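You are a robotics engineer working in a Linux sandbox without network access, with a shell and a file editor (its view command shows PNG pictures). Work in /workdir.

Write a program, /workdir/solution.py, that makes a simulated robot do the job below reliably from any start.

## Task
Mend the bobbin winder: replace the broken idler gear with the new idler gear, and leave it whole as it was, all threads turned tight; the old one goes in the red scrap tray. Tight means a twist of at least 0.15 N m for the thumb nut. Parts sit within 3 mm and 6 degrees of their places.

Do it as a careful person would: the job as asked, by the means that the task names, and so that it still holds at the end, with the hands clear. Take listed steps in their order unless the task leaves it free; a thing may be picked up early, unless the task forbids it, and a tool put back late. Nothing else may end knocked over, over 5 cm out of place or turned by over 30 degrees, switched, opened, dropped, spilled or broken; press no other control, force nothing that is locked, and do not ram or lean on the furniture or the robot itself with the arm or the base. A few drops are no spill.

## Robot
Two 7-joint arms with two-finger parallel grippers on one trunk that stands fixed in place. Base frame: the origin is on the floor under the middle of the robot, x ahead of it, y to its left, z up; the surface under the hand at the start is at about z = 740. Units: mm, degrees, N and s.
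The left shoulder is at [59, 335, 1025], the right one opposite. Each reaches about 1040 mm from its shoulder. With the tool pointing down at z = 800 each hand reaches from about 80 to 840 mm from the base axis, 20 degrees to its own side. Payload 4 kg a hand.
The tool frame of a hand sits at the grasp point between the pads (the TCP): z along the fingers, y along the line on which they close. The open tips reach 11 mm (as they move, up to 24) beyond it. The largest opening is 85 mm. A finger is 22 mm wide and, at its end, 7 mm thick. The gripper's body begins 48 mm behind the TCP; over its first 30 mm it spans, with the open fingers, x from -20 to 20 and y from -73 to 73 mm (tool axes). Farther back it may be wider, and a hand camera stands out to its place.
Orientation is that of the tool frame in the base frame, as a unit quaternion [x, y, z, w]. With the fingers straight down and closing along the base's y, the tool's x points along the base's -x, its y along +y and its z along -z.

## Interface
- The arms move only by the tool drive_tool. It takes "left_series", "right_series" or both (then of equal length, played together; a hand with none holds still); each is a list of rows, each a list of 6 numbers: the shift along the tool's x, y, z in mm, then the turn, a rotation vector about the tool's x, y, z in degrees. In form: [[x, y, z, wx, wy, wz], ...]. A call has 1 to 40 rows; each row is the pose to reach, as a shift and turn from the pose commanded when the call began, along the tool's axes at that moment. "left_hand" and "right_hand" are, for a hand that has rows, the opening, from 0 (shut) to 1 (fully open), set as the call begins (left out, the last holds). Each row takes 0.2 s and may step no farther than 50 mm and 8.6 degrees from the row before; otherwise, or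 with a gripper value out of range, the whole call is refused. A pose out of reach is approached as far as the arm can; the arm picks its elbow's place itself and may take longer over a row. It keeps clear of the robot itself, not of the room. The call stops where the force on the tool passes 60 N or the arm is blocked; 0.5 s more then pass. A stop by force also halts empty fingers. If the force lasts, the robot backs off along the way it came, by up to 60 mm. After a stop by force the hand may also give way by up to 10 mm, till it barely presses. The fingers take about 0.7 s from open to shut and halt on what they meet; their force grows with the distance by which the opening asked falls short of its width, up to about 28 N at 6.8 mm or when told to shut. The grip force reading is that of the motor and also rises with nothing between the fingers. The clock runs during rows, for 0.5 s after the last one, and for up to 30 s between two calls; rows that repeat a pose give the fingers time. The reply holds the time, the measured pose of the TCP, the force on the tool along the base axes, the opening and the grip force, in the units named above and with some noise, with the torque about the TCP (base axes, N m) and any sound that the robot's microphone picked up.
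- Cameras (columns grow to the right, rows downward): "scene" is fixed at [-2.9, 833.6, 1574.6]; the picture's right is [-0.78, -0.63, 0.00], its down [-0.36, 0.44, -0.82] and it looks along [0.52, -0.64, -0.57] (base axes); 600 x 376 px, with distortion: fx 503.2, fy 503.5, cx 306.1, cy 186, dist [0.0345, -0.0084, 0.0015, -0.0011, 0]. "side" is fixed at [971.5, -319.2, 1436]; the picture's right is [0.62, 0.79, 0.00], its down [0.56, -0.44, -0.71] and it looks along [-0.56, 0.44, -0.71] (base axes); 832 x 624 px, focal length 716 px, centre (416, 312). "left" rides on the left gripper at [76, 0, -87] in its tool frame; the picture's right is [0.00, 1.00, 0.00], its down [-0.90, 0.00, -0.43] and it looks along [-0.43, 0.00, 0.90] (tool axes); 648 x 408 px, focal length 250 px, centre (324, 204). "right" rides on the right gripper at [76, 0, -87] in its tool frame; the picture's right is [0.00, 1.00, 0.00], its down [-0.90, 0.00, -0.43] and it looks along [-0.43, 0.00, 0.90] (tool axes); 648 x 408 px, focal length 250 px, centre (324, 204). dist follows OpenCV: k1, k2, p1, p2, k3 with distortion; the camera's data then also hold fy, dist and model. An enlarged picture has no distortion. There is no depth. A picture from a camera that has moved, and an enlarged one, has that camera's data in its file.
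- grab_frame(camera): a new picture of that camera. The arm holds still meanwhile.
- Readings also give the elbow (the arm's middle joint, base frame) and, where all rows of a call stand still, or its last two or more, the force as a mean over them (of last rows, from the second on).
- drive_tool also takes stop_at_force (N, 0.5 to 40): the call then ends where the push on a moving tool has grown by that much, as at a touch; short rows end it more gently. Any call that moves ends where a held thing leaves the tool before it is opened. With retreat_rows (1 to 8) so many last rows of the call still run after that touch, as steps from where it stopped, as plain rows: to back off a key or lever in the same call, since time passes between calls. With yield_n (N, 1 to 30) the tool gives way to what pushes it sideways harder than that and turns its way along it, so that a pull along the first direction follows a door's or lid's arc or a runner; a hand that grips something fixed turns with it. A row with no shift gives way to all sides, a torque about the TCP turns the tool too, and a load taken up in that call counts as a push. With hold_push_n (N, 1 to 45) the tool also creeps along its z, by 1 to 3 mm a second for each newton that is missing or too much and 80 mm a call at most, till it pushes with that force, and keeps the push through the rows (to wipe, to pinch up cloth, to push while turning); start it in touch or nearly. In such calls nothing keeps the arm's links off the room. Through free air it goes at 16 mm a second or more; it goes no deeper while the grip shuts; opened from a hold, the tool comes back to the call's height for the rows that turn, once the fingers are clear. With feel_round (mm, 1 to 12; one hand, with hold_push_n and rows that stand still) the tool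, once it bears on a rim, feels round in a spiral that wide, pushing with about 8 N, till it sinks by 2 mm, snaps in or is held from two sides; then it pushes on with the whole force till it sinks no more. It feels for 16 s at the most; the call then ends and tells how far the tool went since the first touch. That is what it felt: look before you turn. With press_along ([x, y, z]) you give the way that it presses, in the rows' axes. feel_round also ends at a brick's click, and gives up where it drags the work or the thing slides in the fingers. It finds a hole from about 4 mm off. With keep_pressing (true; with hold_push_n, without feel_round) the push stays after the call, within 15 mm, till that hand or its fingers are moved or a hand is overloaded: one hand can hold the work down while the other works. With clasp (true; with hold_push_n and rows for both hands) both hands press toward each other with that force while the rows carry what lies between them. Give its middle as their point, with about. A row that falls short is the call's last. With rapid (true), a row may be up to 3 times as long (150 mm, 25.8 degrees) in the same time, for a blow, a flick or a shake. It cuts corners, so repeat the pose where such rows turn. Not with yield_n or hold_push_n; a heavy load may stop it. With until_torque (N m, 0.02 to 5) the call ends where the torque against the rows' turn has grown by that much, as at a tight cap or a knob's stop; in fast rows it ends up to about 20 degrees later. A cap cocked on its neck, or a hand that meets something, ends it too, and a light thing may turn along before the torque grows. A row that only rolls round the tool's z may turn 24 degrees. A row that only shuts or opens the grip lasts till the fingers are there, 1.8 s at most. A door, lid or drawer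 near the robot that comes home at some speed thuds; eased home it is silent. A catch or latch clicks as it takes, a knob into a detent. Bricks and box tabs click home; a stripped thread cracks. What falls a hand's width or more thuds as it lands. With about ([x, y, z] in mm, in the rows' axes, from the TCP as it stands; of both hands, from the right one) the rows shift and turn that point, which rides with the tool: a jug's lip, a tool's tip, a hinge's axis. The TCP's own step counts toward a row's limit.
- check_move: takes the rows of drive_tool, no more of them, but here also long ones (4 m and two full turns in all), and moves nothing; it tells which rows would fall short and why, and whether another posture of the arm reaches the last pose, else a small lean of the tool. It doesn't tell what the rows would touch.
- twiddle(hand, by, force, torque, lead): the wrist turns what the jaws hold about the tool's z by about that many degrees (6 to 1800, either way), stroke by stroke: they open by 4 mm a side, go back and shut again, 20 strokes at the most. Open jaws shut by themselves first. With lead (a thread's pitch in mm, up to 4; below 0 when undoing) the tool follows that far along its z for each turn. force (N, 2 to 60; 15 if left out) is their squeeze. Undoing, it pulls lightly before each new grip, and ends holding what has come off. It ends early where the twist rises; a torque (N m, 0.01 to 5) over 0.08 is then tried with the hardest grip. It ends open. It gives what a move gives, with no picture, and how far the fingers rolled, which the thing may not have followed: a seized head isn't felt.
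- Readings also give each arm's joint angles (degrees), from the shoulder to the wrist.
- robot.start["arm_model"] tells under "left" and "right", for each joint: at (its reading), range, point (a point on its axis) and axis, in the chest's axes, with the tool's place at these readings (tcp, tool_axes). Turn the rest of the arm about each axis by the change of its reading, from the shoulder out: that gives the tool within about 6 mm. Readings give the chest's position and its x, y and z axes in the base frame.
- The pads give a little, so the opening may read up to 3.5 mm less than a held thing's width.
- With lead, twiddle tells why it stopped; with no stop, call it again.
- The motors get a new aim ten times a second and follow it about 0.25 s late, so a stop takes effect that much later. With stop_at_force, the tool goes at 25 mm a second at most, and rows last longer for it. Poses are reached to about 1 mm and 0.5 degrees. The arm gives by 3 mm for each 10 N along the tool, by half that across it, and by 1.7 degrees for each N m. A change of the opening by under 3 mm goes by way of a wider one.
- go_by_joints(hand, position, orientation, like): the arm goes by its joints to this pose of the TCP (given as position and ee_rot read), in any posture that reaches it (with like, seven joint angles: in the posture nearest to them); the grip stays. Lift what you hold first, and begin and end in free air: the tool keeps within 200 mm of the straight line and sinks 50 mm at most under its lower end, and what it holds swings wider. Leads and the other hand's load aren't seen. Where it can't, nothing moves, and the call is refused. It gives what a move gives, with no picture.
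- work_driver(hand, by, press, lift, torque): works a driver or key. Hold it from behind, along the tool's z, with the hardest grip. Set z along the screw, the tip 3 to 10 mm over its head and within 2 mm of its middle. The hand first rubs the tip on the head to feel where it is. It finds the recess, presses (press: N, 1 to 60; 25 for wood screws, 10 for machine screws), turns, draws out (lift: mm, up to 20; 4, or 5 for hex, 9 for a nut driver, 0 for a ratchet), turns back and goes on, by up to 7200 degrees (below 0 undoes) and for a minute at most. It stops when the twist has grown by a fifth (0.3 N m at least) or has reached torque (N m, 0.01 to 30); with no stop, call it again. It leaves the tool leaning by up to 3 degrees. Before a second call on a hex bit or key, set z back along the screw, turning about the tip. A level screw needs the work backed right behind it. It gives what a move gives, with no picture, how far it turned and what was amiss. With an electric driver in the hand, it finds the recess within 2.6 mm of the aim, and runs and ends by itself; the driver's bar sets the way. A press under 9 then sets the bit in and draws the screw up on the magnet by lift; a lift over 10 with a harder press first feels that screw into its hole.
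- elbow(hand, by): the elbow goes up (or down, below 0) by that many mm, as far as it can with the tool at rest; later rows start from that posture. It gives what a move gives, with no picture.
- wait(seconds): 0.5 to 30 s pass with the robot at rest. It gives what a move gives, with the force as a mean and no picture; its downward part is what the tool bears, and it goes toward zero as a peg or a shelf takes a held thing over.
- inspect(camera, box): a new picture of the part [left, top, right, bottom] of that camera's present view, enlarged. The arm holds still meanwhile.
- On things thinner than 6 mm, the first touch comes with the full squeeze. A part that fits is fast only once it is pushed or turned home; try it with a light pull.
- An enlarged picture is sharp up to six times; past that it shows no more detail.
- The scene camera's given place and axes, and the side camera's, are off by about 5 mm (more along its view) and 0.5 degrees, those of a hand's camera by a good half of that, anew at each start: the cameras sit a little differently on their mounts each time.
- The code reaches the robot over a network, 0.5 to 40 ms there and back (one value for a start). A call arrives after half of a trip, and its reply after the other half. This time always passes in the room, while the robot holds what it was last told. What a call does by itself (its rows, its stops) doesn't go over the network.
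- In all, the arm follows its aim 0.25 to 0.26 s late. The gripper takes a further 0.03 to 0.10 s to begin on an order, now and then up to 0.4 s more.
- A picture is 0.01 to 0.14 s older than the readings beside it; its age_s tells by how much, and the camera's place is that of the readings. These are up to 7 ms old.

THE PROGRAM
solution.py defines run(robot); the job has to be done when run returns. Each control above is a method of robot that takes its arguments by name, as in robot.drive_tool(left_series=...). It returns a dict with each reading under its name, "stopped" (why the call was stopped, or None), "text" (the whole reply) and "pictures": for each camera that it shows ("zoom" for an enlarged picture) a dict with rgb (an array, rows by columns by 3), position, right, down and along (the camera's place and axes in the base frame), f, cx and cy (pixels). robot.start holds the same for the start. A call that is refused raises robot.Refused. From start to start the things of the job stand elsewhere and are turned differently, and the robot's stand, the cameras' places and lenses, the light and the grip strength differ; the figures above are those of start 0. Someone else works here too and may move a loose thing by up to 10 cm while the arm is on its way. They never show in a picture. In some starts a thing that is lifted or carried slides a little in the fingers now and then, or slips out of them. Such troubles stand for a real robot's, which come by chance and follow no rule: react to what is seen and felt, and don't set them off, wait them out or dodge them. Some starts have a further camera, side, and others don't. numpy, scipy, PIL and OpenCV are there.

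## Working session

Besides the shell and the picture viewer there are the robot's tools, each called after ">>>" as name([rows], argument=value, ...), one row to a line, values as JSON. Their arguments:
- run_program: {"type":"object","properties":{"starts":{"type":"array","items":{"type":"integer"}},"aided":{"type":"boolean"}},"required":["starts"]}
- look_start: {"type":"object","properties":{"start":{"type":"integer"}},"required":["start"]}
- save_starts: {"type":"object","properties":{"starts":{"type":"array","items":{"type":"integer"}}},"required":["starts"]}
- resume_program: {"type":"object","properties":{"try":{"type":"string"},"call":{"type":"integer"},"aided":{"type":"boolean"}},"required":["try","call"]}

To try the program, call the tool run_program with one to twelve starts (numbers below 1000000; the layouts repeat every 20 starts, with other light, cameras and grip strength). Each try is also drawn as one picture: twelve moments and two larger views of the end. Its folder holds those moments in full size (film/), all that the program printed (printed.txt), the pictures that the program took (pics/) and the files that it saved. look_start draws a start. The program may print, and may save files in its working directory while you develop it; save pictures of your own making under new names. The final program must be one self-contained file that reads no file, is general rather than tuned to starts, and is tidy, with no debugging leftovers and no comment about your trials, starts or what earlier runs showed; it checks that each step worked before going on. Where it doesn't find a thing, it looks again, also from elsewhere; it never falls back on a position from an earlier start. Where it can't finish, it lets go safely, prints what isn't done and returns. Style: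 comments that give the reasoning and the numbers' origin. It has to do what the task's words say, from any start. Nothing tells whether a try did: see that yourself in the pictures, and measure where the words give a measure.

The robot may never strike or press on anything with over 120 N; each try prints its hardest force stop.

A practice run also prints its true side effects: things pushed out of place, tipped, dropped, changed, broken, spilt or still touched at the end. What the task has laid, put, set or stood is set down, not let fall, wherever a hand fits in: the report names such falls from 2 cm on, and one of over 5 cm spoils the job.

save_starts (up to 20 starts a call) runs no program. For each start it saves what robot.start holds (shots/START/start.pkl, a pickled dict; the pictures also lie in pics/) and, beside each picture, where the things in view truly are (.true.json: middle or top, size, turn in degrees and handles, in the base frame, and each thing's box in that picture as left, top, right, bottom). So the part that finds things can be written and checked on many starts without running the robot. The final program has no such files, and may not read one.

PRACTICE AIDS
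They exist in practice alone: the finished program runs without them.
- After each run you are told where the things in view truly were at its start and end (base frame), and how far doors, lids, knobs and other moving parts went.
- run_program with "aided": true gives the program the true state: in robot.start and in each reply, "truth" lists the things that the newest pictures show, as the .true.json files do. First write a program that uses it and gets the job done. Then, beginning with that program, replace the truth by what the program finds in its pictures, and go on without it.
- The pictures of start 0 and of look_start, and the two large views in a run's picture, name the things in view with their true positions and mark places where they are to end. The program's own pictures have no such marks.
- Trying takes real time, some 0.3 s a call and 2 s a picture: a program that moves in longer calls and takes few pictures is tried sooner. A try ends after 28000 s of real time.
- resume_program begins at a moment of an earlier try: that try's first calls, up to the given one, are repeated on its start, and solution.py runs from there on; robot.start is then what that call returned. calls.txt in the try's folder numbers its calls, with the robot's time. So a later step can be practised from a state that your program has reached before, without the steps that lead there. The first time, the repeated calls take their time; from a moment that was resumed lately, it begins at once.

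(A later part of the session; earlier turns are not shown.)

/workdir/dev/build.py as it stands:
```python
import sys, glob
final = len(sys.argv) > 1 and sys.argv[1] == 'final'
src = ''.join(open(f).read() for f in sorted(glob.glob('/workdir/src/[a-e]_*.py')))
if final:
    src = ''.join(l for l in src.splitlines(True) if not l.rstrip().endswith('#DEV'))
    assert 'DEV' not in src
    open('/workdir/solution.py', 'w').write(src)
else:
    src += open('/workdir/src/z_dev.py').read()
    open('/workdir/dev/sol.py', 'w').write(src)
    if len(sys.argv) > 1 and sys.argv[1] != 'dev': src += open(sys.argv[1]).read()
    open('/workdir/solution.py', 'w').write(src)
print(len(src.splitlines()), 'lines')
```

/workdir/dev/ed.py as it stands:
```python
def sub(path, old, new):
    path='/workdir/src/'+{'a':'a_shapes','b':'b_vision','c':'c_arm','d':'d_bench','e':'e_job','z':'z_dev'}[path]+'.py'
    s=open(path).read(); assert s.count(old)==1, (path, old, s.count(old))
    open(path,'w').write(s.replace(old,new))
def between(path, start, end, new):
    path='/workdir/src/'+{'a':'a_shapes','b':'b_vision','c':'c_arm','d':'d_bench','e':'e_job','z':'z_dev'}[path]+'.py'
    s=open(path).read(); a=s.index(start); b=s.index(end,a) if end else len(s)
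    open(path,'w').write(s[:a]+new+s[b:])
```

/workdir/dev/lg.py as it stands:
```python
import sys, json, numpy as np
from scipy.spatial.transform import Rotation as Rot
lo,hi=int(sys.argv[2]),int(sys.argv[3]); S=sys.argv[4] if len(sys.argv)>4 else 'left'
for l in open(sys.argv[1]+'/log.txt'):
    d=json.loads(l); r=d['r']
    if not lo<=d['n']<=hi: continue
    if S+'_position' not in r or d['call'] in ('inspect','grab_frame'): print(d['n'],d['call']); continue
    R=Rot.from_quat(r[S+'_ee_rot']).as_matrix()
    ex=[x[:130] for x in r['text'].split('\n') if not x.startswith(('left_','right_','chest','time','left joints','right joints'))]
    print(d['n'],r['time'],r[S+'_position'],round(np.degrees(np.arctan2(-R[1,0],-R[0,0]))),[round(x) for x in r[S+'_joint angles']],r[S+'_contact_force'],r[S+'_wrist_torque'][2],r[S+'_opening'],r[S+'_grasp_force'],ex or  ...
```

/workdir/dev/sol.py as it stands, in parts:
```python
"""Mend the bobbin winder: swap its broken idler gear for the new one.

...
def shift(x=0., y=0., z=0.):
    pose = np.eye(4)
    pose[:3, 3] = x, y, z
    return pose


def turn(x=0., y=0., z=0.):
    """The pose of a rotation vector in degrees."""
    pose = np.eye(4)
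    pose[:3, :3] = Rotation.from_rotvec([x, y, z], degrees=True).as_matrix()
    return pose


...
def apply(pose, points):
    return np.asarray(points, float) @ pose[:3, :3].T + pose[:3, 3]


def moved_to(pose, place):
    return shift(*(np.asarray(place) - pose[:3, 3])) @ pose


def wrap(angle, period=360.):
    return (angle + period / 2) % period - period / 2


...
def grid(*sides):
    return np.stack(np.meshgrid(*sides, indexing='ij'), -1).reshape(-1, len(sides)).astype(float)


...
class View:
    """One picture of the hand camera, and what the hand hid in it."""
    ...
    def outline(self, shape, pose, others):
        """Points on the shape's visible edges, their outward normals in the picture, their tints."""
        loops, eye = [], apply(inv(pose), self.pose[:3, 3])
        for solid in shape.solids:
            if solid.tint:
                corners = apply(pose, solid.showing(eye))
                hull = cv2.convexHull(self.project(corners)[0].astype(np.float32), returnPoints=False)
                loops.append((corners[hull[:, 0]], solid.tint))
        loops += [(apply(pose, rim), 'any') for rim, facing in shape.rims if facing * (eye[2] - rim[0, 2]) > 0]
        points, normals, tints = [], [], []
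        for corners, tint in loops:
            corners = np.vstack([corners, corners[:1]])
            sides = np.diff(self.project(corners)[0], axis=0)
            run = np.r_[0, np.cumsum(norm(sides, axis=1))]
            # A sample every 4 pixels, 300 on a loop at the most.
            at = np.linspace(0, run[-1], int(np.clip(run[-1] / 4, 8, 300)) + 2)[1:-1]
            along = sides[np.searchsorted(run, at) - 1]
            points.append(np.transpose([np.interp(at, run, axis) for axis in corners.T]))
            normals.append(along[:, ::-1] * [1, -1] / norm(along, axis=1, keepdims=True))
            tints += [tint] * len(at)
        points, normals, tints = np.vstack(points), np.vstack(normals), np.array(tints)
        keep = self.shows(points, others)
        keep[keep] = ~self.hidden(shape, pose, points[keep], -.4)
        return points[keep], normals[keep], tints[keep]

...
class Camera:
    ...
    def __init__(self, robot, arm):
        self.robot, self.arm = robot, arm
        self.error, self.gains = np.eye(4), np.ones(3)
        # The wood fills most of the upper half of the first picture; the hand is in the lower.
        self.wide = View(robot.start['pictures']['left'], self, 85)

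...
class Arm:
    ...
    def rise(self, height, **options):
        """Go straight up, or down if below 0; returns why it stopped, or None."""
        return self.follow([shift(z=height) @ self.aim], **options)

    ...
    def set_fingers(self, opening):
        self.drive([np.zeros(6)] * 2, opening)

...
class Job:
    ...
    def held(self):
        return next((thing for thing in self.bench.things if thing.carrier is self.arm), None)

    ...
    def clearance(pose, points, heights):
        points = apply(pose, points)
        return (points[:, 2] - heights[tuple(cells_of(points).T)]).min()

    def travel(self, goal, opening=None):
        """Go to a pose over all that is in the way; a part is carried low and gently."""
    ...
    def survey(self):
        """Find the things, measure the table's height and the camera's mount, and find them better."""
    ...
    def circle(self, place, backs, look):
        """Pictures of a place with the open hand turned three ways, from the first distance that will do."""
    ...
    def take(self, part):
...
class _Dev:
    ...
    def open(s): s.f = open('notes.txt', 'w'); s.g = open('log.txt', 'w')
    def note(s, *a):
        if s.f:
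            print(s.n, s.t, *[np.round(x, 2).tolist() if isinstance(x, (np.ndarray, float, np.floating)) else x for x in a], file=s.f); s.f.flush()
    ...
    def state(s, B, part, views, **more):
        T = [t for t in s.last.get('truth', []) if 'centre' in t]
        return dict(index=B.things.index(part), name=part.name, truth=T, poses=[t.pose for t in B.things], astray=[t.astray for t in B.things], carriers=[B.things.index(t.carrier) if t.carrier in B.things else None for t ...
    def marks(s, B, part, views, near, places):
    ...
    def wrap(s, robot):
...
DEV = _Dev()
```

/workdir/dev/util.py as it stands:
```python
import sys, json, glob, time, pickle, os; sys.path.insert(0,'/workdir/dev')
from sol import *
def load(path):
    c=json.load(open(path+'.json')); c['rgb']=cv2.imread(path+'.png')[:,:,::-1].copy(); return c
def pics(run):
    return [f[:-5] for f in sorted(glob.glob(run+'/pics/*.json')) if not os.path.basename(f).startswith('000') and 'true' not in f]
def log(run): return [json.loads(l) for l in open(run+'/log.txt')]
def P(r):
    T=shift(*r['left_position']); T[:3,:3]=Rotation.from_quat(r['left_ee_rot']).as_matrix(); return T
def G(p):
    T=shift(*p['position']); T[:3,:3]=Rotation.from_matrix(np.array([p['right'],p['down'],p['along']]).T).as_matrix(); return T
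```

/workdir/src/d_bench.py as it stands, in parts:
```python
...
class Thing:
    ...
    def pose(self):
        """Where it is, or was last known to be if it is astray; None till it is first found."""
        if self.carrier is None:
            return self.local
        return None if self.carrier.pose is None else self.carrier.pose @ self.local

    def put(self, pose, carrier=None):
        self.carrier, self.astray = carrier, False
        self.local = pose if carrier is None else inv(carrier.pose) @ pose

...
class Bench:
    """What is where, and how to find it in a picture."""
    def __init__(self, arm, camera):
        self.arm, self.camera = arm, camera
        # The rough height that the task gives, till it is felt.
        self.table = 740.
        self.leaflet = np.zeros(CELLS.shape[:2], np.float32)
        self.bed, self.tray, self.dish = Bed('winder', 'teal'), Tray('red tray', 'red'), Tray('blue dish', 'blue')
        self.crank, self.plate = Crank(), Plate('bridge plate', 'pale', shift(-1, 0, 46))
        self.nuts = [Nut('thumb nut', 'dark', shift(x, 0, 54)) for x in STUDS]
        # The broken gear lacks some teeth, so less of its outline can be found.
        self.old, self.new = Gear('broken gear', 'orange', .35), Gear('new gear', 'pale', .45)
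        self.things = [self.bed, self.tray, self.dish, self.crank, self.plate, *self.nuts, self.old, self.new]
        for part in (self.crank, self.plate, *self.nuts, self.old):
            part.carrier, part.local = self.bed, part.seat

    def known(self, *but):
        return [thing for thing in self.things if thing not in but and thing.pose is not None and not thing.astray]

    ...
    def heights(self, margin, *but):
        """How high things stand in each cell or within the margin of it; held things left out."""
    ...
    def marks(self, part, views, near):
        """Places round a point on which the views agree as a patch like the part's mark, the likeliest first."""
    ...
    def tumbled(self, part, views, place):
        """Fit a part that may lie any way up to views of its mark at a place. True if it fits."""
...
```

```bash
cd /workdir; for s in 144 146; do echo == $s; grep -E "STEP|INJECT|TROUBLE|marks|tumbled|other grips|park|take|gripped|in hand|lowered|CRASH" -A0 runs/017_start$s/notes.txt | grep -v "^--" | cut -c1-200 | awk '/INJECT/{p=1} p' | head -48; done; grep -A14 CRASH runs/017_start147/notes.txt | tail -12
```

```text
== 144
70 154.8 INJECT thumb nut (407.4 157.6 821.1 | -143.2 t0.5)
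72 157.3 TROUBLE the thumb nut has left the fingers
82 168.9    marks 1 thumb nut 3 [[218.0, 276.0, 786.0], [200.0, -39.0, 765.0], [200.0, 240.0, 759.0], [398.0, 150.0, 801.0]]
88 179.2    tumbled 1 thumb nut [(0.19, 92), (0.16, 83), (0.12, 88), (0.11, 75), (0.11, 75)] [192.41, -40.18, 773.6]
94 190.3    marks 2 thumb nut 3 [[194.0, 374.0, 756.0], [200.0, 338.0, 765.0], [221.0, 260.0, 819.0], [203.0, 314.0, 813.0]]
98 198.3    tumbled 2 thumb nut [(0.0, 99), (0.0, 82), (0.0, 98), (0.0, 80), (0.0, 98)] [215.87, 250.8, 815.62]
104 210.0    marks 3 thumb nut 3 [[224.0, -140.0, 810.0], [203.0, -188.0, 762.0], [239.0, -170.0, 798.0], [191.0, -119.0, 747.0]]
110 221.3    tumbled 3 thumb nut [(0.0, 112), (0.0, 70), (0.0, 70), (0.0, 111), (0.0, 81)] [229.24, -149.03, 817.54]
116 234.5    tumbled 4 thumb nut [(0.03, 103), (0.0, 84), (0.0, 86), (0.0, 84), (0.0, 86)] [205.34, -190.83, 758.49]
122 247.6    tumbled 5 thumb nut [(0.0, 103), (0.0, 77), (0.0, 114), (0.0, 66), (0.0, 93)] [235.24, -179.03, 806.54]
128 260.0    marks 4 thumb nut 3 [[121.0, 276.0, 792.0], [160.0, 354.0, 798.0], [118.0, 342.0, 756.0], [160.0, 153.0, 804.0]]
134 271.6    marks 5 thumb nut 3 [[403.0, 150.0, 804.0], [460.0, 321.0, 789.0], [418.0, 186.0, 750.0], [514.0, 279.0, 744.0]]
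140 281.9    tumbled 6 thumb nut [(0.8, 90), (0.8, 90), (0.79, 91), (0.77, 90), (0.76, 90)] [398.37, 149.23, 806.19]
140 281.9    other grips [(23, '(387.4 145.5 824.1 | -161.9 t149.5)', [18.0, 0.0, 19.0, -156.0, 0.0, 90.0], 33)] failed 0
142 286.3   take thumb nut (406.2 151.4 806.3 | 18.2 t90.5) awkward
144 290.2   gripped 21.9 36.8 [0.8, 0.2, 0.0]
145 290.2    gripped at thumb nut share 0.91 change [0.01, -0.48, 0.01, 0.0, -0.09, 2.45] local (7.8 -0.2 25.2 | -177.5 t120.2)
147 292.3    park off rest 20.0 slant 39.83 failed 0
149 297.5    in hand thumb nut moved 0.71 before 0.86 share 0.89 change [-1.33, 0.11, 1.53, 0.03, -1.65, -0.53]
150 300.2    lowered [0.18, -0.83, 0.54]
151 302.5 TROUBLE the thumb nut was laid down for a better grip
158 314.5    marks 6 thumb nut 3 [[487.0, 192.0, 750.0], [247.0, 243.0, 792.0], [409.0, 192.0, 750.0], [439.0, 153.0, 747.0]]
164 324.6    tumbled 7 thumb nut [(0.68, 2), (0.66, 1), (0.66, 1), (0.65, 0), (0.65, 0)] [487.51, 191.5, 749.29]
166 328.3   take thumb nut (487.8 191.1 740.7 | 179.8 t0.0) 
168 332.1   gripped 22.4 36.7 [0.1, -0.2, -0.4]
169 332.1    gripped at thumb nut share 0.9 change [-0.23, 0.21, -0.0, 0.0, 0.03, -0.49] local (0.0 0.2 24.9 | 79.9 t179.8)
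170 333.7    park off rest 0.0 slant 0.16 failed 0
172 335.9    in hand thumb nut moved 0.22 before 0.91 share 0.93 change [-0.27, -0.08, 0.32, 0.0, 0.68, -0.0]
173 338.7    lowered [0.56, -0.01, 0.12]
175 341.0 STEP take off the second nut
178 343.5   take thumb nut (290.6 67.0 794.1 | -140.9 t0.0) 
208 444.8   gripped 22.2 36.7 [2.6, 2.7, -0.4]
209 444.8    gripped at thumb nut share 0.88 change [-1.26, 0.02, 0.01, 0.0, 0.02, -0.42] local (-1.7 0.0 25.8 | -13.4 t179.5)
210 446.4    park off rest 0.0 slant 0.49 failed 0
212 449.8    in hand thumb nut moved 0.24 before 0.64 share 0.69 change [-0.39, -0.01, 0.5, 0.0, 0.96, 0.0]
213 452.5    lowered [-0.79, 0.68, -0.16]
215 455.2 STEP take off the bridge plate
218 458.3   take bridge plate (350.4 114.8 786.7 | -142.3 t0.0) 
220 462.4   gripped 26.1 36.8 [-0.1, -0.8, -0.4]
221 462.4    gripped at bridge plate share 0.93 change [-0.27, 0.06, 0.04, 0.0, 0.19, 0.03] local (0.2 0.1 16.3 | 179.9 t179.6)
226 471.5    in hand bridge plate moved 0.57 before 0.96 share 0.97 change [-0.01, 0.11, 0.19, 0.02, 0.23, 0.15]
227 475.3    lowered [0.64, -0.22, -0.4]
229 477.8 STEP put the broken gear in the tray
232 480.7   take broken gear (339.2 105.9 762.6 | -142.2 t0.0) 
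236 486.4   gripped 21.8 36.5 [0.3, 0.3, -0.6]
237 486.4    gripped at broken gear share 0.81 change [-0.68, 0.05, 0.01, 0.0, 0.03, 0.19] local (-0.7 0.0 34.4 | -179.9 t179.8)
242 496.5    in hand broken gear moved 0.23 before 0.87 share 0.89 change [-0.61, 0.02, 0.8, 0.01, 0.16, -0.29]
243 499.4    lowered [0.73, -0.38, -0.18]
== 146
71 145.1 INJECT thumb nut (447.1 155.0 821.1 | -92.1 t0.2)
73 147.5 TROUBLE the thumb nut has left the fingers
83 158.9    marks 1 thumb nut 3 [[476.0, 147.0, 770.0], [239.0, -48.0, 773.0], [260.0, 180.0, 794.0], [272.0, 273.0, 803.0]]
89 167.5    tumbled 1 thumb nut [(0.46, 15), (0.4, 14), (0.39, 6), (0.37, 178), (0.37, 170)] [474.08, 146.17, 770.14]
89 167.5    other grips [(23, '(479.0 151.2 791.3 | -174.2 t168.0)', [-9.0, 0.0, 29.0, -0.0, 170.0, -0.0], 1)] failed 0
91 172.5   take thumb nut (476.3 144.8 762.4 | -171.4 t14.7) awkward
93 176.0   gripped 24.6 28.5 [-0.6, 0.3, 0.0]
94 176.0    gripped at thumb nut share 0.57 change [2.87, -0.23, 0.0, 0.0, -0.0, -0.21] local (-0.3 -0.3 29.8 | -3.1 t169.1)
95 178.8    park off rest 0.0 slant 10.95 failed 0
97 183.2    in hand thumb nut moved 4.22 before 0.31 share 0.64 change [-5.12, -0.2, 6.97, 0.02, -15.93, 0.01]
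97 183.2 TROUBLE the thumb nut has slid in the fingers
97 183.2    park off rest 0.0 slant 5.02 failed 0
99 185.3    in hand thumb nut moved 0.32 before 0.61 share 0.65 change [-0.79, -0.13, 0.98, 0.02, 0.67, 0.04]
100 188.4    lowered [-0.78, -0.89, -3.66]
101 190.7 TROUBLE the thumb nut was laid down for a better grip
108 199.6    marks 2 thumb nut 3 [[557.0, 234.0, 746.0], [317.0, 204.0, 809.0], [440.0, -6.0, 791.0], [494.0, 138.0, 749.0]]
114 208.4    tumbled 2 thumb nut [(0.57, 180), (0.56, 179), (0.56, 179), (0.55, 180), (0.53, 180)] [557.7, 232.38, 747.62]
115 208.4    other grips [(23, '(546.3 242.9 761.2 | 137.4 t119.7)', [11.0, -11.0, -6.0, -69.0, 29.0, 120.0], 93)] failed 0
117 215.6   take thumb nut (559.0 231.2 755.6 | -90.9 t179.7) awkward
121 220.7   gripped 23.6 28.5 [0.8, 1.6, 3.7]
122 220.7    gripped at thumb nut share 0.55 change [0.13, -1.27, 0.0, 0.0, -0.01, 1.87] local (2.4 -0.1 17.2 | -148.8 t60.4)
123 222.3    park off rest 90.0 slant 29.8 failed 0
125 229.0    in hand thumb nut moved 0.52 before 0.45 share 0.51 change [1.31, -0.05, -2.14, -0.0, 2.01, -0.02]
126 231.7    lowered [-0.73, 0.15, -0.06]
127 234.0 TROUBLE the thumb nut was laid down for a better grip
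133 242.8 TROUBLE the hand fell short of its goal (None)
140 253.0    marks 3 thumb nut 3 [[558.0, 240.0, 749.0], [345.0, 198.0, 821.0], [318.0, 195.0, 806.0], [318.0, 336.0, 794.0]]
141 257.3 TROUBLE the hand fell short of its goal (None)
148 265.2    marks 4 thumb nut 3 [[558.0, 240.0, 752.0], [318.0, 336.0, 797.0], [435.0, -9.0, 785.0], [447.0, 12.0, 800.0]]
154 276.3    tumbled 3 thumb nut [(0.57, 90), (0.5, 88), (0.49, 88), (0.43, 84), (0.43, 83)] [557.75, 238.12, 750.85]
155 276.3    other grips [(23, '(559.5 247.2 765.4 | -101.3 t150.5)', [-14.0, 0.0, 17.0, 156.0, -0.0, 90.0], 39)] failed 5
156 279.8 TROUBLE the hand fell short of its goal (None)
163 291.1    marks 5 thumb nut 3 [[559.0, 239.0, 752.0], [316.0, 332.0, 794.0], [433.0, -10.0, 785.0], [448.0, 11.0, 803.0]]
169 301.8    tumbled 4 thumb nut [(0.58, 90), (0.41, 82), (0.4, 83), (0.36, 89), (0.34, 99)] [557.69, 238.1, 751.16]
170 301.8    other grips [(23, '(559.5 252.3 767.0 | 77.8 t140.0)', [-16.0, 0.0, 22.0, -0.0, 130.0, 0.0], 23)] failed 7
171 308.4 TROUBLE the hand fell short of its goal (None)
178 316.9    marks 6 thumb nut 3 [[559.0, 239.0, 752.0], [316.0, 332.0, 794.0], [436.0, -10.0, 788.0], [448.0, 11.0, 803.0]]
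184 328.2    tumbled 5 thumb nut [(0.57, 90), (0.52, 89), (0.4, 86), (0.32, 99), (0.32, 100)] [557.79, 238.01, 751.13]
184 328.2    other grips [(23, '(557.5 246.2 770.6 | -102.2 t159.6)', [-19.0, 0.0, 16.0, 147.0, -0.0, 103.0], 41)] failed 9
185 331.8 TROUBLE the hand fell short of its goal (None)
192 342.3    marks 7 thumb nut 3 [[559.0, 239.0, 752.0], [316.0, 332.0, 794.0], [436.0, -10.0, 788.0], [448.0, 11.0, 803.0]]
198 353.0    tumbled 6 thumb nut [(0.58, 89), (0.42, 86), (0.42, 83), (0.32, 72), (0.31, 99)] [557.65, 238.03, 751.39]
199 353.0    other grips [(23, '(561.2 254.4 764.9 | 77.6 t130.7)', [-12.0, -7.0, 25.0, -36.0, 136.0, 13.0], 17)] failed 11
200 360.0 TROUBLE the hand fell short of its goal (None)
207 369.0    marks 8 thumb nut 3 [[559.0, 239.0, 755.0], [316.0, 194.0, 806.0], [316.0, 335.0, 794.0], [436.0, -10.0, 788.0]]
213 379.6    tumbled 7 thumb nut [(0.55, 88), (0.43, 83), (0.42, 84), (0.4, 118), (0.35, 106)] [557.79, 238.2, 751.64]
214 379.6    other grips [(23, '(562.8 251.1 768.0 | 78.9 t141.7)', [-15.0, -4.0, 22.0, -17.0, 129.0, 8.0], 23)] failed 13
215 386.2 TROUBLE the hand fell short of its goal (None)
    ~~~~~~~~~~~^^
  File "solution.py", line 1080, in <lambda>
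    ('put the bridge plate back', lambda: self.transfer(bench.plate, self.mount)),
                                          ~~~~~~~~~~~~~^^^^^^^^^^^^^^^^^^^^^^^^^
  File "solution.py", line 1109, in transfer
    self.persist(part, attempt, 14)
    ~~~~~~~~~~~~^^^^^^^^^^^^^^^^^^^
  File "solution.py", line 1093, in persist
    return attempt(part)
  File "solution.py", line 1107, in attempt
    self.take(part)
    ~~~~~~~~~^^^^^^
```

```bash
cd /workdir; grep -A30 CRASH runs/017_start147/notes.txt | tail -16 | cut -c1-170; echo; python3 dev/lg.py runs/017_start146 115 158 | grep -v -E "inspect|grab_frame" | cut -c1-260 | head -34; echo; n=$(grep -m1 "fell short" runs/017_start144/notes.txt | cut -d' ' -f1); python3 dev/lg.py runs/017_start144 $((n-40)) $((n+3)) | grep -v -E "inspect|grab_frame" | cut -c1-200 | tail -24;  grep -E "TROUBLE|in hand bridge|lowered|felt|marks|tumbled" runs/017_start144/notes.txt | awk '$1>255' | head -22 | cut -c1-200
```

```text
  File "solution.py", line 1376, in take
    (grip, width), mounted = self.approach(part), self.on_pin(part)
                             ~~~~~~~~~~~~~^^^^^^
  File "solution.py", line 1336, in approach
    self.hunt(part)
    ~~~~~~~~~^^^^^^
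  File "solution.py", line 1260, in hunt
    if close and bench.tumbled(part, close, place):
                 ~~~~~~~~~~~~~^^^^^^^^^^^^^^^^^^^^
  File "solution.py", line 961, in tumbled
    for _, pose in sorted((vote(views, part.rough, pose, shifts, [], 1.8 if part.round else .6 * gap)
                   ~~~~~~^^^^^^^^^^^^^^^^^^^^^^^^^^^^^^^^^^^^^^^^^^^^^^^^^^^^^^^^^^^^^^^^^^^^^^^^^^^^
                           for pose in poses), key=lambda found: -found[0]):
                           ^^^^^^^^^^^^^^^^^^^^^^^^^^^^^^^^^^^^^^^^^^^^^^^^
  File "solution.py", line 961, in <genexpr>
    for _, pose in sorted((vote(views, part.rough, pose, shifts, [], 1.8 if part.round else .6 * gap)

115 check_move
116 215.6 [516.3, 269.7, 783.0] 137 [-36, 60, -13, 134, 59, -56, 21] [-0.5, 0.6, 0.0] 0.02 32.0 0.0  
118 218.2 [547.1, 242.5, 761.1] 137 [-30, 64, -15, 130, 53, -56, 21] [-0.1, -0.1, -0.4] -0.01 32.0 0.0  
119 218.9 [547.2, 242.4, 761.2] 137 [-30, 64, -15, 130, 53, -56, 21] [0.0, 0.7, 0.5] 0.02 32.0 0.1  
120 219.6 [546.3, 242.6, 761.2] 137 [-30, 64, -15, 130, 53, -56, 21] [-0.2, -0.5, 1.5] -0.01 32.0 0.0  
121 220.7 [546.9, 243.7, 761.4] 138 [-30, 64, -15, 130, 53, -56, 21] [0.8, 1.6, 3.7] 0.01 23.6 28.5  
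123 222.3 [546.3, 242.2, 773.1] 138 [-30, 62, -15, 130, 54, -54, 20] [0.1, 0.8, -0.6] 0.01 23.6 29.1  
124 229.0 [555.2, 225.4, 781.2] 80 [61, 62, 57, 95, 153, -45, -83] [0.0, -0.1, -1.1] 0.02 23.6 28.3  
126 231.7 [555.5, 225.2, 767.4] 80 [61, 64, 57, 95, 152, -44, -83] [-0.2, 0.5, 0.5] -0.01 23.6 28.6 ["stopped in row 10 (left hand): the force on the tool changed by as much as was asked; the commanded pose now lies on the row's lin"] 
127 234.0 [547.6, 204.3, 805.9] 80 [65, 61, 60, 94, 154, -50, -84] [-0.5, -0.6, -0.3] 0.01 32.9 0.0  
128 236.3 [542.4, 192.4, 862.1] 80 [68, 58, 67, 92, 155, -58, -82] [-0.5, -0.5, -0.5] 0.0 41.7 0.0  
129 238.2 [564.8, 238.4, 900.9] 49 [36, 40, 43, 86, 151, -65, -35] [0.8, 0.0, 0.5] -0.01 85.1 0.1  
131 240.7 [549.4, 234.6, 899.2] 158 [52, 59, 85, 90, 121, -86, -122] [-1.3, -0.1, 0.0] -0.04 85.1 0.2  
133 242.8 [552.1, 229.0, 899.1] -140 [48, 83, 118, 89, 97, -118, -175] [-0.4, 0.6, -0.3] 0.02 85.1 0.1 ['left hand out of reach, approached as far as the arm can: row 4 (row 4: joint 6, 7 at its end (1 is at the shoulder); short by 4.0'] 
134 244.7 [550.0, 230.7, 935.3] -140 [48, 78, 118, 87, 101, -118, -175] [0.0, -0.1, -0.2] 0.01 85.1 0.2 ['left hand out of reach, approached as far as the arm can: row 7 (row 7: joint 6, 7 at its end (1 is at the shoulder); short by 11.'] 
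135 248.3 [566.7, 237.9, 901.1] 48 [40, 43, 52, 86, 145, -68, -30] [-0.2, -0.3, -0.6] 0.0 85.1 0.0  
137 250.9 [550.1, 233.6, 900.6] 159 [52, 62, 90, 90, 118, -90, -120] [-0.3, 0.9, -0.6] -0.01 85.1 0.1  
139 253.0 [552.8, 225.7, 899.8] -140 [48, 83, 118, 89, 97, -117, -175] [-1.2, -0.1, -0.3] 0.0 85.1 0.0 ['left hand out of reach, approached as far as the arm can: row 4 (row 4: joint 6, 7 at its end (1 is at the shoulder); short by 2.0'] 
141 257.3 [572.9, 244.7, 839.2] 28 [34, 46, 42, 89, 146, -59, -10] [0.3, -0.1, 0.2] -0.03 85.1 0.0  
142 259.4 [571.4, 244.0, 899.2] 28 [35, 41, 45, 85, 150, -66, -13] [0.1, -0.8, 0.0] 0.0 85.1 0.0  
143 260.8 [563.2, 239.1, 899.8] 49 [39, 42, 50, 87, 146, -67, -31] [-0.8, 0.1, 0.2] -0.01 85.1 0.1  
145 263.4 [548.2, 235.8, 899.0] 158 [52, 63, 91, 90, 117, -90, -120] [-0.4, -0.3, 0.0] 0.06 85.1 0.1  
147 265.2 [551.6, 226.3, 899.5] -140 [48, 83, 118, 89, 97, -118, -175] [0.1, 0.0, 0.2] -0.02 85.1 0.0 ['left hand out of reach, approached as far as the arm can: row 4 (row 4: joint 6, 7 at its end (1 is at the shoulder); short by 2.0'] 
149 269.9 [572.0, 241.7, 841.9] 8 [34, 45, 41, 89, 147, -59, 9] [-0.7, -0.4, 0.0] 0.07 85.1 0.0  
151 272.9 [553.4, 246.5, 841.3] 144 [50, 65, 84, 94, 114, -83, -102] [0.2, 0.1, -0.1] 0.03 85.1 0.1  
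153 276.3 [555.0, 235.3, 841.6] -139 [49, 87, 112, 93, 94, -112, -176] [-0.6, 0.1, -0.4] 0.0 85.1 0.1 ['left hand out of reach, approached as far as the arm can: row 5 (row 5: joint 7 at its end (1 is at the shoulder); short by 2.0 mm'] 
155 check_move
156 279.8 [554.7, 235.1, 841.3] -139 [48, 88, 113, 92, 93, -114, -175] [-0.9, 0.1, 1.0] 0.0 32.5 0.2 ['left hand out of reach, approached as far as the arm can: row 1 (row 1: joint 7 at its end (1 is at the shoulder); short by 17.0 m'] 
157 282.9 [554.7, 236.5, 900.1] -139 [46, 83, 117, 88, 97, -118, -176] [0.4, 0.2, 0.2] 0.0 41.3 0.0  
158 286.5 [562.1, 237.1, 901.2] 49 [40, 42, 52, 87, 145, -68, -30] [-0.1, 0.0, -1.4] -0.04 85.4 0.0  

260 522.1 [340.0, 105.6, 801.9] 36 [-122, -33, -149, 121, -31, 34, 139] [0.9, 2.7, 1.3] 0.0 20.9 36.7 ["stopped in row 10 (left hand): the force on the tool changed by as much as was asked; the comman
261 523.7 [339.9, 105.7, 797.2] 37 [-123, -34, -149, 121, -32, 33, 140] [0.3, 0.5, 0.4] 0.0 20.9 36.8 ["stopped in row 5 (left hand): the force on the tool changed by as much as was asked; the command
262 526.0 [338.3, 106.6, 841.1] 37 [-118, -28, -144, 119, -26, 40, 135] [-0.2, 0.0, 0.5] -0.03 29.6 0.1  
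265 529.3 [422.0, 440.3, 817.5] 98 [-175, -45, -123, 113, -56, 66, 164] [-0.1, 0.7, 0.9] 0.01 35.4 0.0  
267 532.0 [417.9, 425.0, 773.1] 98 [-176, -50, -127, 116, -62, 62, 170] [-0.2, 0.0, -0.2] 0.01 35.4 0.0  
268 532.8 [419.9, 426.4, 773.6] 98 [-175, -50, -127, 116, -62, 62, 169] [0.4, -0.2, -0.6] 0.03 35.4 0.0  
269 533.9 [419.8, 426.3, 773.5] 98 [-175, -50, -127, 116, -62, 62, 169] [0.2, 0.4, -0.5] 0.06 25.9 36.8  
271 535.1 [420.6, 426.0, 782.0] 98 [-175, -49, -126, 115, -61, 62, 168] [-0.4, 0.2, -1.4] -0.02 25.9 36.9  
272 536.3 [420.6, 426.0, 782.1] 98 [-175, -49, -126, 115, -61, 62, 168] [-0.2, 0.6, 0.0] 0.02 40.0 0.2  
273 537.6 [420.6, 426.1, 782.1] 98 [-175, -49, -126, 115, -61, 62, 168] [1.6, -0.6, -0.4] -0.01 26.0 36.2  
274 539.5 [413.0, 435.0, 782.2] 98 [-175, -50, -124, 116, -62, 64, 170] [0.4, 0.4, 0.3] -0.02 26.0 36.7 ["stopped in row 5 (left hand): the force on the tool changed by as much as was asked; the comma
275 540.5 [413.7, 434.4, 784.9] 98 [-175, -50, -123, 116, -61, 64, 170] [0.0, -0.2, -1.0] -0.02 26.0 37.0  
276 545.0 [356.1, 118.1, 855.9] 37 [-125, -36, -130, 112, -44, 63, 162] [0.0, 0.6, -0.4] -0.06 26.0 37.2  
279 549.9 [419.8, 428.4, 817.8] 98 [-172, -46, -120, 115, -58, 67, 165] [0.0, -0.1, -0.7] -0.02 26.0 37.3  
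281 551.3 [419.2, 426.5, 807.8] 98 [-172, -47, -121, 115, -59, 66, 166] [0.2, -0.5, -1.0] -0.01 26.0 36.9  
283 555.3 [419.8, 426.3, 782.1] 98 [-173, -50, -123, 116, -63, 64, 170] [0.0, 0.0, 0.4] 0.0 26.0 36.7 ["stopped in row 16 (left hand): the force on the tool changed by as much as was asked; the comman
284 557.6 [417.2, 437.4, 826.2] 98 [-172, -46, -119, 114, -57, 68, 166] [-0.5, -0.1, -0.1] 0.01 35.4 0.1  
286 560.1 [415.4, 443.8, 882.8] 98 [-170, -40, -114, 110, -50, 74, 160] [-1.0, 0.2, -0.3] 0.01 44.0 0.0  
287 561.4 [423.0, 427.8, 900.6] 78 [-151, -37, -108, 111, -40, 63, 162] [0.7, 0.9, -0.5] 0.01 85.4 0.1  
289 564.1 [411.5, 417.0, 901.1] -173 [-145, -64, -76, 113, -60, 92, 75] [-0.2, -0.1, 0.3] 0.0 85.4 0.1  
291 567.0 [423.3, 410.7, 901.2] -63 [-151, -80, -60, 111, -68, 114, -28] [-0.6, -0.1, 0.0] 0.0 85.4 0.2  
293 571.6 [418.4, 604.2, 900.6] 125 [-175, -61, -88, 97, -61, 88, 147] [-0.2, -0.1, 0.7] 0.0 85.4 0.1 ['left hand out of reach, approached as far as the arm can: row 10 (row 10: joint 1 at its end (1 
294 573.7 [417.9, 604.6, 961.4] 125 [-175, -56, -84, 91, -56, 94, 144] [0.1, -0.1, -0.5] 0.02 85.4 0.1  
295 575.6 [423.8, 429.5, 898.9] 77 [-148, -45, -97, 111, -48, 71, 171] [-0.2, 0.5, -0.8] 0.01 85.4 0.0  
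260 522.1    lowered [-0.13, -0.75, 5.09]
261 523.7    lowered [-0.23, -0.65, 0.39]
278 545.0    in hand bridge plate moved 9.21 before 0.25 share 0.97 change [-2.4, -0.0, 8.88, -0.0, 0.24, 0.21]
282 551.3    in hand bridge plate moved 0.26 before 0.96 share 0.98 change [-0.06, 0.02, 0.02, 0.02, 0.16, -0.05]
283 555.3    lowered [0.18, 0.43, -0.73]
285 557.6 TROUBLE the bridge plate needs a new grip
292 567.0    marks 7 bridge plate 3 [[181.0, 419.0, 786.0]]
293 571.6 TROUBLE the hand fell short of its goal (None)
300 581.2    marks 8 bridge plate 3 [[181.0, 419.0, 783.0]]
301 586.0 TROUBLE the hand fell short of its goal (None)
308 595.7    marks 9 bridge plate 3 [[181.0, 422.0, 783.0]]
309 599.9 TROUBLE the hand fell short of its goal (None)
316 609.6    marks 10 bridge plate 3 [[181.0, 422.0, 783.0]]
322 620.5    marks 11 bridge plate 3 [[412.0, 499.0, 768.0], [487.0, 859.0, 753.0]]
323 625.6 TROUBLE the hand fell short of its goal (None)
330 634.6    marks 12 bridge plate 3 [[181.0, 422.0, 780.0]]
336 645.7    marks 13 bridge plate 3 [[412.0, 499.0, 768.0], [487.0, 859.0, 753.0]]
337 650.8 TROUBLE the hand fell short of its goal (None)
344 659.7    marks 14 bridge plate 3 []
350 670.8    marks 15 bridge plate 3 [[409.0, 499.0, 765.0], [484.0, 859.0, 765.0]]
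351 675.7 TROUBLE the hand fell short of its goal (None)
358 684.5    marks 16 bridge plate 3 [[181.0, 419.0, 786.0]]
```

```bash
cd /workdir; grep -B1 -A3 -E "Error" runs/017_start147/notes.txt | cut -c1-200 | tail; cat > dev/cases.py <<'EOF'
import sys; sys.path.insert(0,'/workdir/dev')
from util import *
class Cam: pass
KEY={'crank':'crank','thumb nut':'thumb nut','bridge plate':'bridge plate','broken gear':'broken idler gear','new gear':'idler gear'}
def restore(path):
    c=pickle.load(open(path,'rb'))
    cam=Cam(); cam.error=c['error'].copy(); cam.gains=c['gains']
    arm=Cam(); arm.pose=np.eye(4)
    B=Bench(arm,cam); B.table=c['table']; B.leaflet=cv2.imdecode(c['leaflet'],0).astype(np.float32)
    for t,p in zip(B.things,c['poses']): t.carrier=None; t.local=p
    for t,p,k,a in zip(B.things,c['poses'],c['carriers'],c['astray']):
        if k is not None and p is not None: t.put(p,B.things[k])
        t.astray=a
    views=[View(dict(v,rgb=cv2.imdecode(v['rgb'],1)),cam,v['opening']) for v in c['views']]
    part=B.things[c['index']]
    # truth: the newest sighting up to a few calls on, not one of the known things
    run=os.path.dirname(path); kind,num=os.path.basename(path)[:-6],int(os.path.basename(path)[-6:-4])
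    n=next(int(l.split()[0]) for l in open(run+'/notes.txt') if f' {kind} {num} ' in l)
    T=None
    for d in _log(run):
        if n-6<=d['n']<=n:
            for t in d['r'].get('truth',[]):
                if t['name']==KEY[part.name] and 'centre' in t and not any(o.shape is part.shape and o.name==part.name and norm(apply(o.pose,o.shape.middle)-t['centre'])<9 for o in B.known(part)): T=t
    return B,part,views,c,T
@lru_cache(2)
def _log(run): return log(run)
def files(kind,*prefixes):
    return [f for p in prefixes for f in sorted(glob.glob(f'/workdir/runs/{p}*/{kind}*.pkl'))]
EOF
cat > dev/t10.py <<'EOF'
from cases import *
seen=set()
for f in files('marks',*sys.argv[1:]):
    B,part,views,c,T=restore(f)
    if T is None or len(views)<2: continue
    key=(os.path.dirname(f),part.name,tuple(T['centre']))
    if key in seen: continue
    seen.add(key)
    t=time.time(); P_=B.marks(part,views,c['near'])
    print(f[14:],part.name,T['centre'],T['tilt'],'from near',int(norm(np.array(T['centre'])[:2]-c['near'][:2])),'%.1fs'%(time.time()-t),[int(norm(p-T['centre'])) for p in P_[:6]])
EOF
python3 dev/t10.py 017; grep -h -A1 " tumbled " runs/017*/notes.txt | grep -v "^--" | cut -c1-190 | awk 'NR<=400' | grep -v "(0.0, " | paste - - 2>/dev/null | head -0; for s in 145 147; do grep -A1 -E "INJECT| tumbled " runs/017_start$s/notes.txt | grep -v -E "^--|> drive" | cut -c1-190; done; grep -A1 -E " tumbled " runs/017_start146/notes.txt | head -5 | cut -c1-200
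```

```text
           ~~~~~~~~~~~~~~~^^^^^^^^^^^^^^^^^^^^^^^^^^^^^^^^^^^^^^^
ValueError: need at least one array to concatenate

289 538.2 END
017_start144/marks01.pkl thumb nut [399.0, 149.0, 805.0] 90 from near 16 0.3s [221, 276, 223, 4, 246, 134]
017_start144/marks06.pkl thumb nut [488.0, 191.0, 748.0] 0 from near 2 0.2s [2, 250, 79, 61, 111, 200]
017_start144/marks07.pkl bridge plate [421.0, 419.0, 760.0] 0 from near 0 0.3s [241]
017_start145/marks01.pkl broken gear [610.0, 45.0, 755.0] 0 from near 0 0.3s [2, 142]
017_start145/marks02.pkl thumb nut [464.0, -87.0, 748.0] 0 from near 0 0.2s [1, 298, 223, 241, 284, 131]
017_start146/marks01.pkl thumb nut [473.0, 148.0, 770.0] 180 from near 28 0.2s [3, 305, 216, 239, 150, 125]
017_start146/marks02.pkl thumb nut [557.0, 233.0, 748.0] 180 from near 0 0.3s [2, 249, 269, 114, 120, 93]
017_start146/marks03.pkl thumb nut [558.0, 238.0, 751.0] 90 from near 7 0.2s [2, 227, 249, 262, 278, 253]
017_start147/marks01.pkl broken gear [575.0, 10.0, 751.0] 0 from near 0 0.3s [4]
017_start147/marks02.pkl bridge plate [511.0, 363.0, 760.0] 0 from near 1 0.3s [31, 62, 175]
017_start147/marks03.pkl bridge plate [498.0, 410.0, 760.0] 0 from near 0 0.3s [241, 55, 64, 244, 111]
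81 148.1 INJECT thumb nut (463.2 127.1 813.1 | -89.1 t0.3)
83 150.6 TROUBLE the thumb nut has left the fingers
193 405.4 INJECT broken gear (610.4 44.8 773.9 | -90.1 t0.3)
195 407.9 TROUBLE the broken gear has left the fingers
208 426.6    tumbled 1 broken gear [(0.82, 2), (0.81, 2), (0.81, 3), (0.79, 2), (0.79, 3)] [610.31, 44.47, 755.32]
208 426.6       truth [('drive gear', [462.0, 83.0, 784.0], -88.0, 0, [762.0, 805.0]), ('spindle gear', [465.0, 6.0, 787.0], -83.0, 0, [762.0, 812.0]), ('idler gear', [641.0, 188.0, 751.0], 
319 619.2 INJECT thumb nut (468.0 -85.8 746.8 | 149.4 t0.0)
344 655.7    tumbled 2 thumb nut [(0.81, 0), (0.78, 1), (0.78, 2), (0.77, 1), (0.77, 1)] [463.98, -86.87, 748.75]
344 655.7       truth [('thumb nut', [460.0, 127.0, 802.0], -119.0, 0, [794.0, 810.0]), ('thumb nut', [464.0, -87.0, 748.0], -161.0, 0, [740.0, 756.0])]
123 270.5 INJECT bridge plate (551.3 208.9 810.6 | -124.7 t0.2)
125 272.9 TROUBLE the bridge plate has left the fingers
151 310.4 INJECT broken gear (574.5 9.3 788.9 | -121.9 t0.3)
153 312.9 TROUBLE the broken gear has left the fingers
166 331.5    tumbled 1 broken gear [(0.38, 3), (0.37, 3), (0.37, 10), (0.36, 4), (0.35, 3)] [574.45, 6.99, 751.51]
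166 331.5       truth [('drive gear', [570.0, 236.0, 784.0], -125.0, 0, [762.0, 805.0]), ('spindle gear', [526.0, 172.0, 787.0], -124.0, 0, [762.0, 812.0]), ('idler gear', [622.0, 442.0, 751
208 390.7 INJECT bridge plate (510.2 364.4 796.0 | -121.0 t0.4)
210 393.2 TROUBLE the bridge plate has left the fingers
223 410.8    tumbled 2 bridge plate [(0.55, 0), (0.54, 0), (0.54, 0), (0.54, 0), (0.54, 0)] [499.92, 344.34, 760.82]
223 410.8       truth [('bridge plate', [511.0, 363.0, 760.0], -121.0, 0, [756.0, 764.0])]
89 167.5    tumbled 1 thumb nut [(0.46, 15), (0.4, 14), (0.39, 6), (0.37, 178), (0.37, 170)] [474.08, 146.17, 770.14]
89 167.5       truth [('thumb nut', [473.0, 148.0, 770.0], 98.0, 180, [762.0, 778.0]), ('thumb nut', [443.0, 4.0, 802.0], -91.0, 0, [794.0, 810.0])]
--
114 208.4    tumbled 2 thumb nut [(0.57, 180), (0.56, 179), (0.56, 179), (0.55, 180), (0.53, 180)] [557.7, 232.38, 747.62]
114 208.4       truth [('thumb nut', [557.0, 233.0, 748.0], 9.0, 180, [740.0, 756.0]), ('thumb nut', [443.0, 4.0, 802.0], -91.0, 0, [794.0, 810.0])]
```

```bash
cd /workdir; cat > /tmp/p5.py <<'EOF'
import sys; sys.path.insert(0,'/workdir/dev')
from ed import *
sub('b', """        points, normals, tints = [], [], []
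        for corners, tint in loops:""", """        points, normals, tints = [np.zeros((0, 3))], [np.zeros((0, 2))], []
        for corners, tint in loops:""")
EOF
python3 /tmp/p5.py
cat > dev/x6.py <<'EOF'


def run(robot):
    robot = DEV.wrap(robot)
    job = Job(robot); B = job.bench; arm = job.arm
    rng = np.random.default_rng(int(abs(np.array(robot.start['pictures']['left']['rgb'], float).sum())) % 100000)
    KEY = {'crank': 'crank', 'thumb nut': 'thumb nut', 'bridge plate': 'bridge plate', 'broken gear': 'broken idler gear', 'new gear': 'idler gear'}
    def drop(part, u, v):
        job.take(part)
        here = apply(B.bed.pose, (u, v, 0))
        goal = shift(here[0] - part.pose[0, 3], here[1] - part.pose[1, 3], 0) @ moved_to(turn(z=rng.uniform(-25, 25)) @ arm.aim, arm.aim[:3, 3]) @ turn(y=rng.uniform(0, 25) * (part is not B.plate))
        goal = shift(z=part.sag + rng.uniform(0, 10) - job.clearance(goal, job.load(part.open), B.heights(part.sag))) @ goal
        job.travel(goal)
        last = part.pose
        arm.set_fingers(50); part.put(last); part.astray = True; arm.rise(60)
        near = np.r_[last[:2, 3], B.table + 30]
        truths = []
        def look():
            view = job.camera.look(); truths.extend(t for t in DEV.last['truth'] if t['name'] == KEY[part.name] and 'centre' in t); return view
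        wide = job.circle(near, (130, 160, 100), look)
        places = B.marks(part, wide, near)
        DEV.marks(B, part, wide, near, places)
        T = [t for t in truths if not any(o.name == part.name and norm(apply(o.pose, o.shape.middle) - t['centre']) < 12 for o in B.known(part))]
        if not T: return
        centre = np.array(T[-1]['centre'], float)
        good = [p for p in places if norm(p - centre) < part.shape.radius]
        place = good[0] if good else centre + rng.normal(0, 2, 3)
        size = part.shape.radius + norm(part.shape.middle - part.mark[0]) + 10
        close = job.circle(place, (90, 110, 130), lambda: job.camera.look(grid(*[(-size, size)] * 3) + place))
        if not B.tumbled(part, close, place): part.put(shift(*centre - part.shape.middle))
    try:
        job.survey()
    except Exception: return
    away = 1 if apply(inv(B.bed.pose), B.dish.pose[:3, 3])[1] > 0 else -1
    for part, u, v in ((B.crank, -35, -45), (B.nuts[0], -77, 0), (B.nuts[1], 75, 0), (B.plate, -20, 25 * away), (B.old, 13, 15), (B.new, 13, 25)):
        try:
            drop(part, u + rng.normal(0, 20), v + rng.normal(0, 22))
        except Exception:
            import traceback; DEV.note('CRASH', traceback.format_exc()[-600:]); print('failed', part.name)
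            if job.held: job.held.put(job.held.pose)
            arm.rise(60, opening=50, pause=3)
    arm.rise(50); DEV.note('END')
EOF
python3 dev/build.py dev/x6.py
```

```text
1765 lines
```

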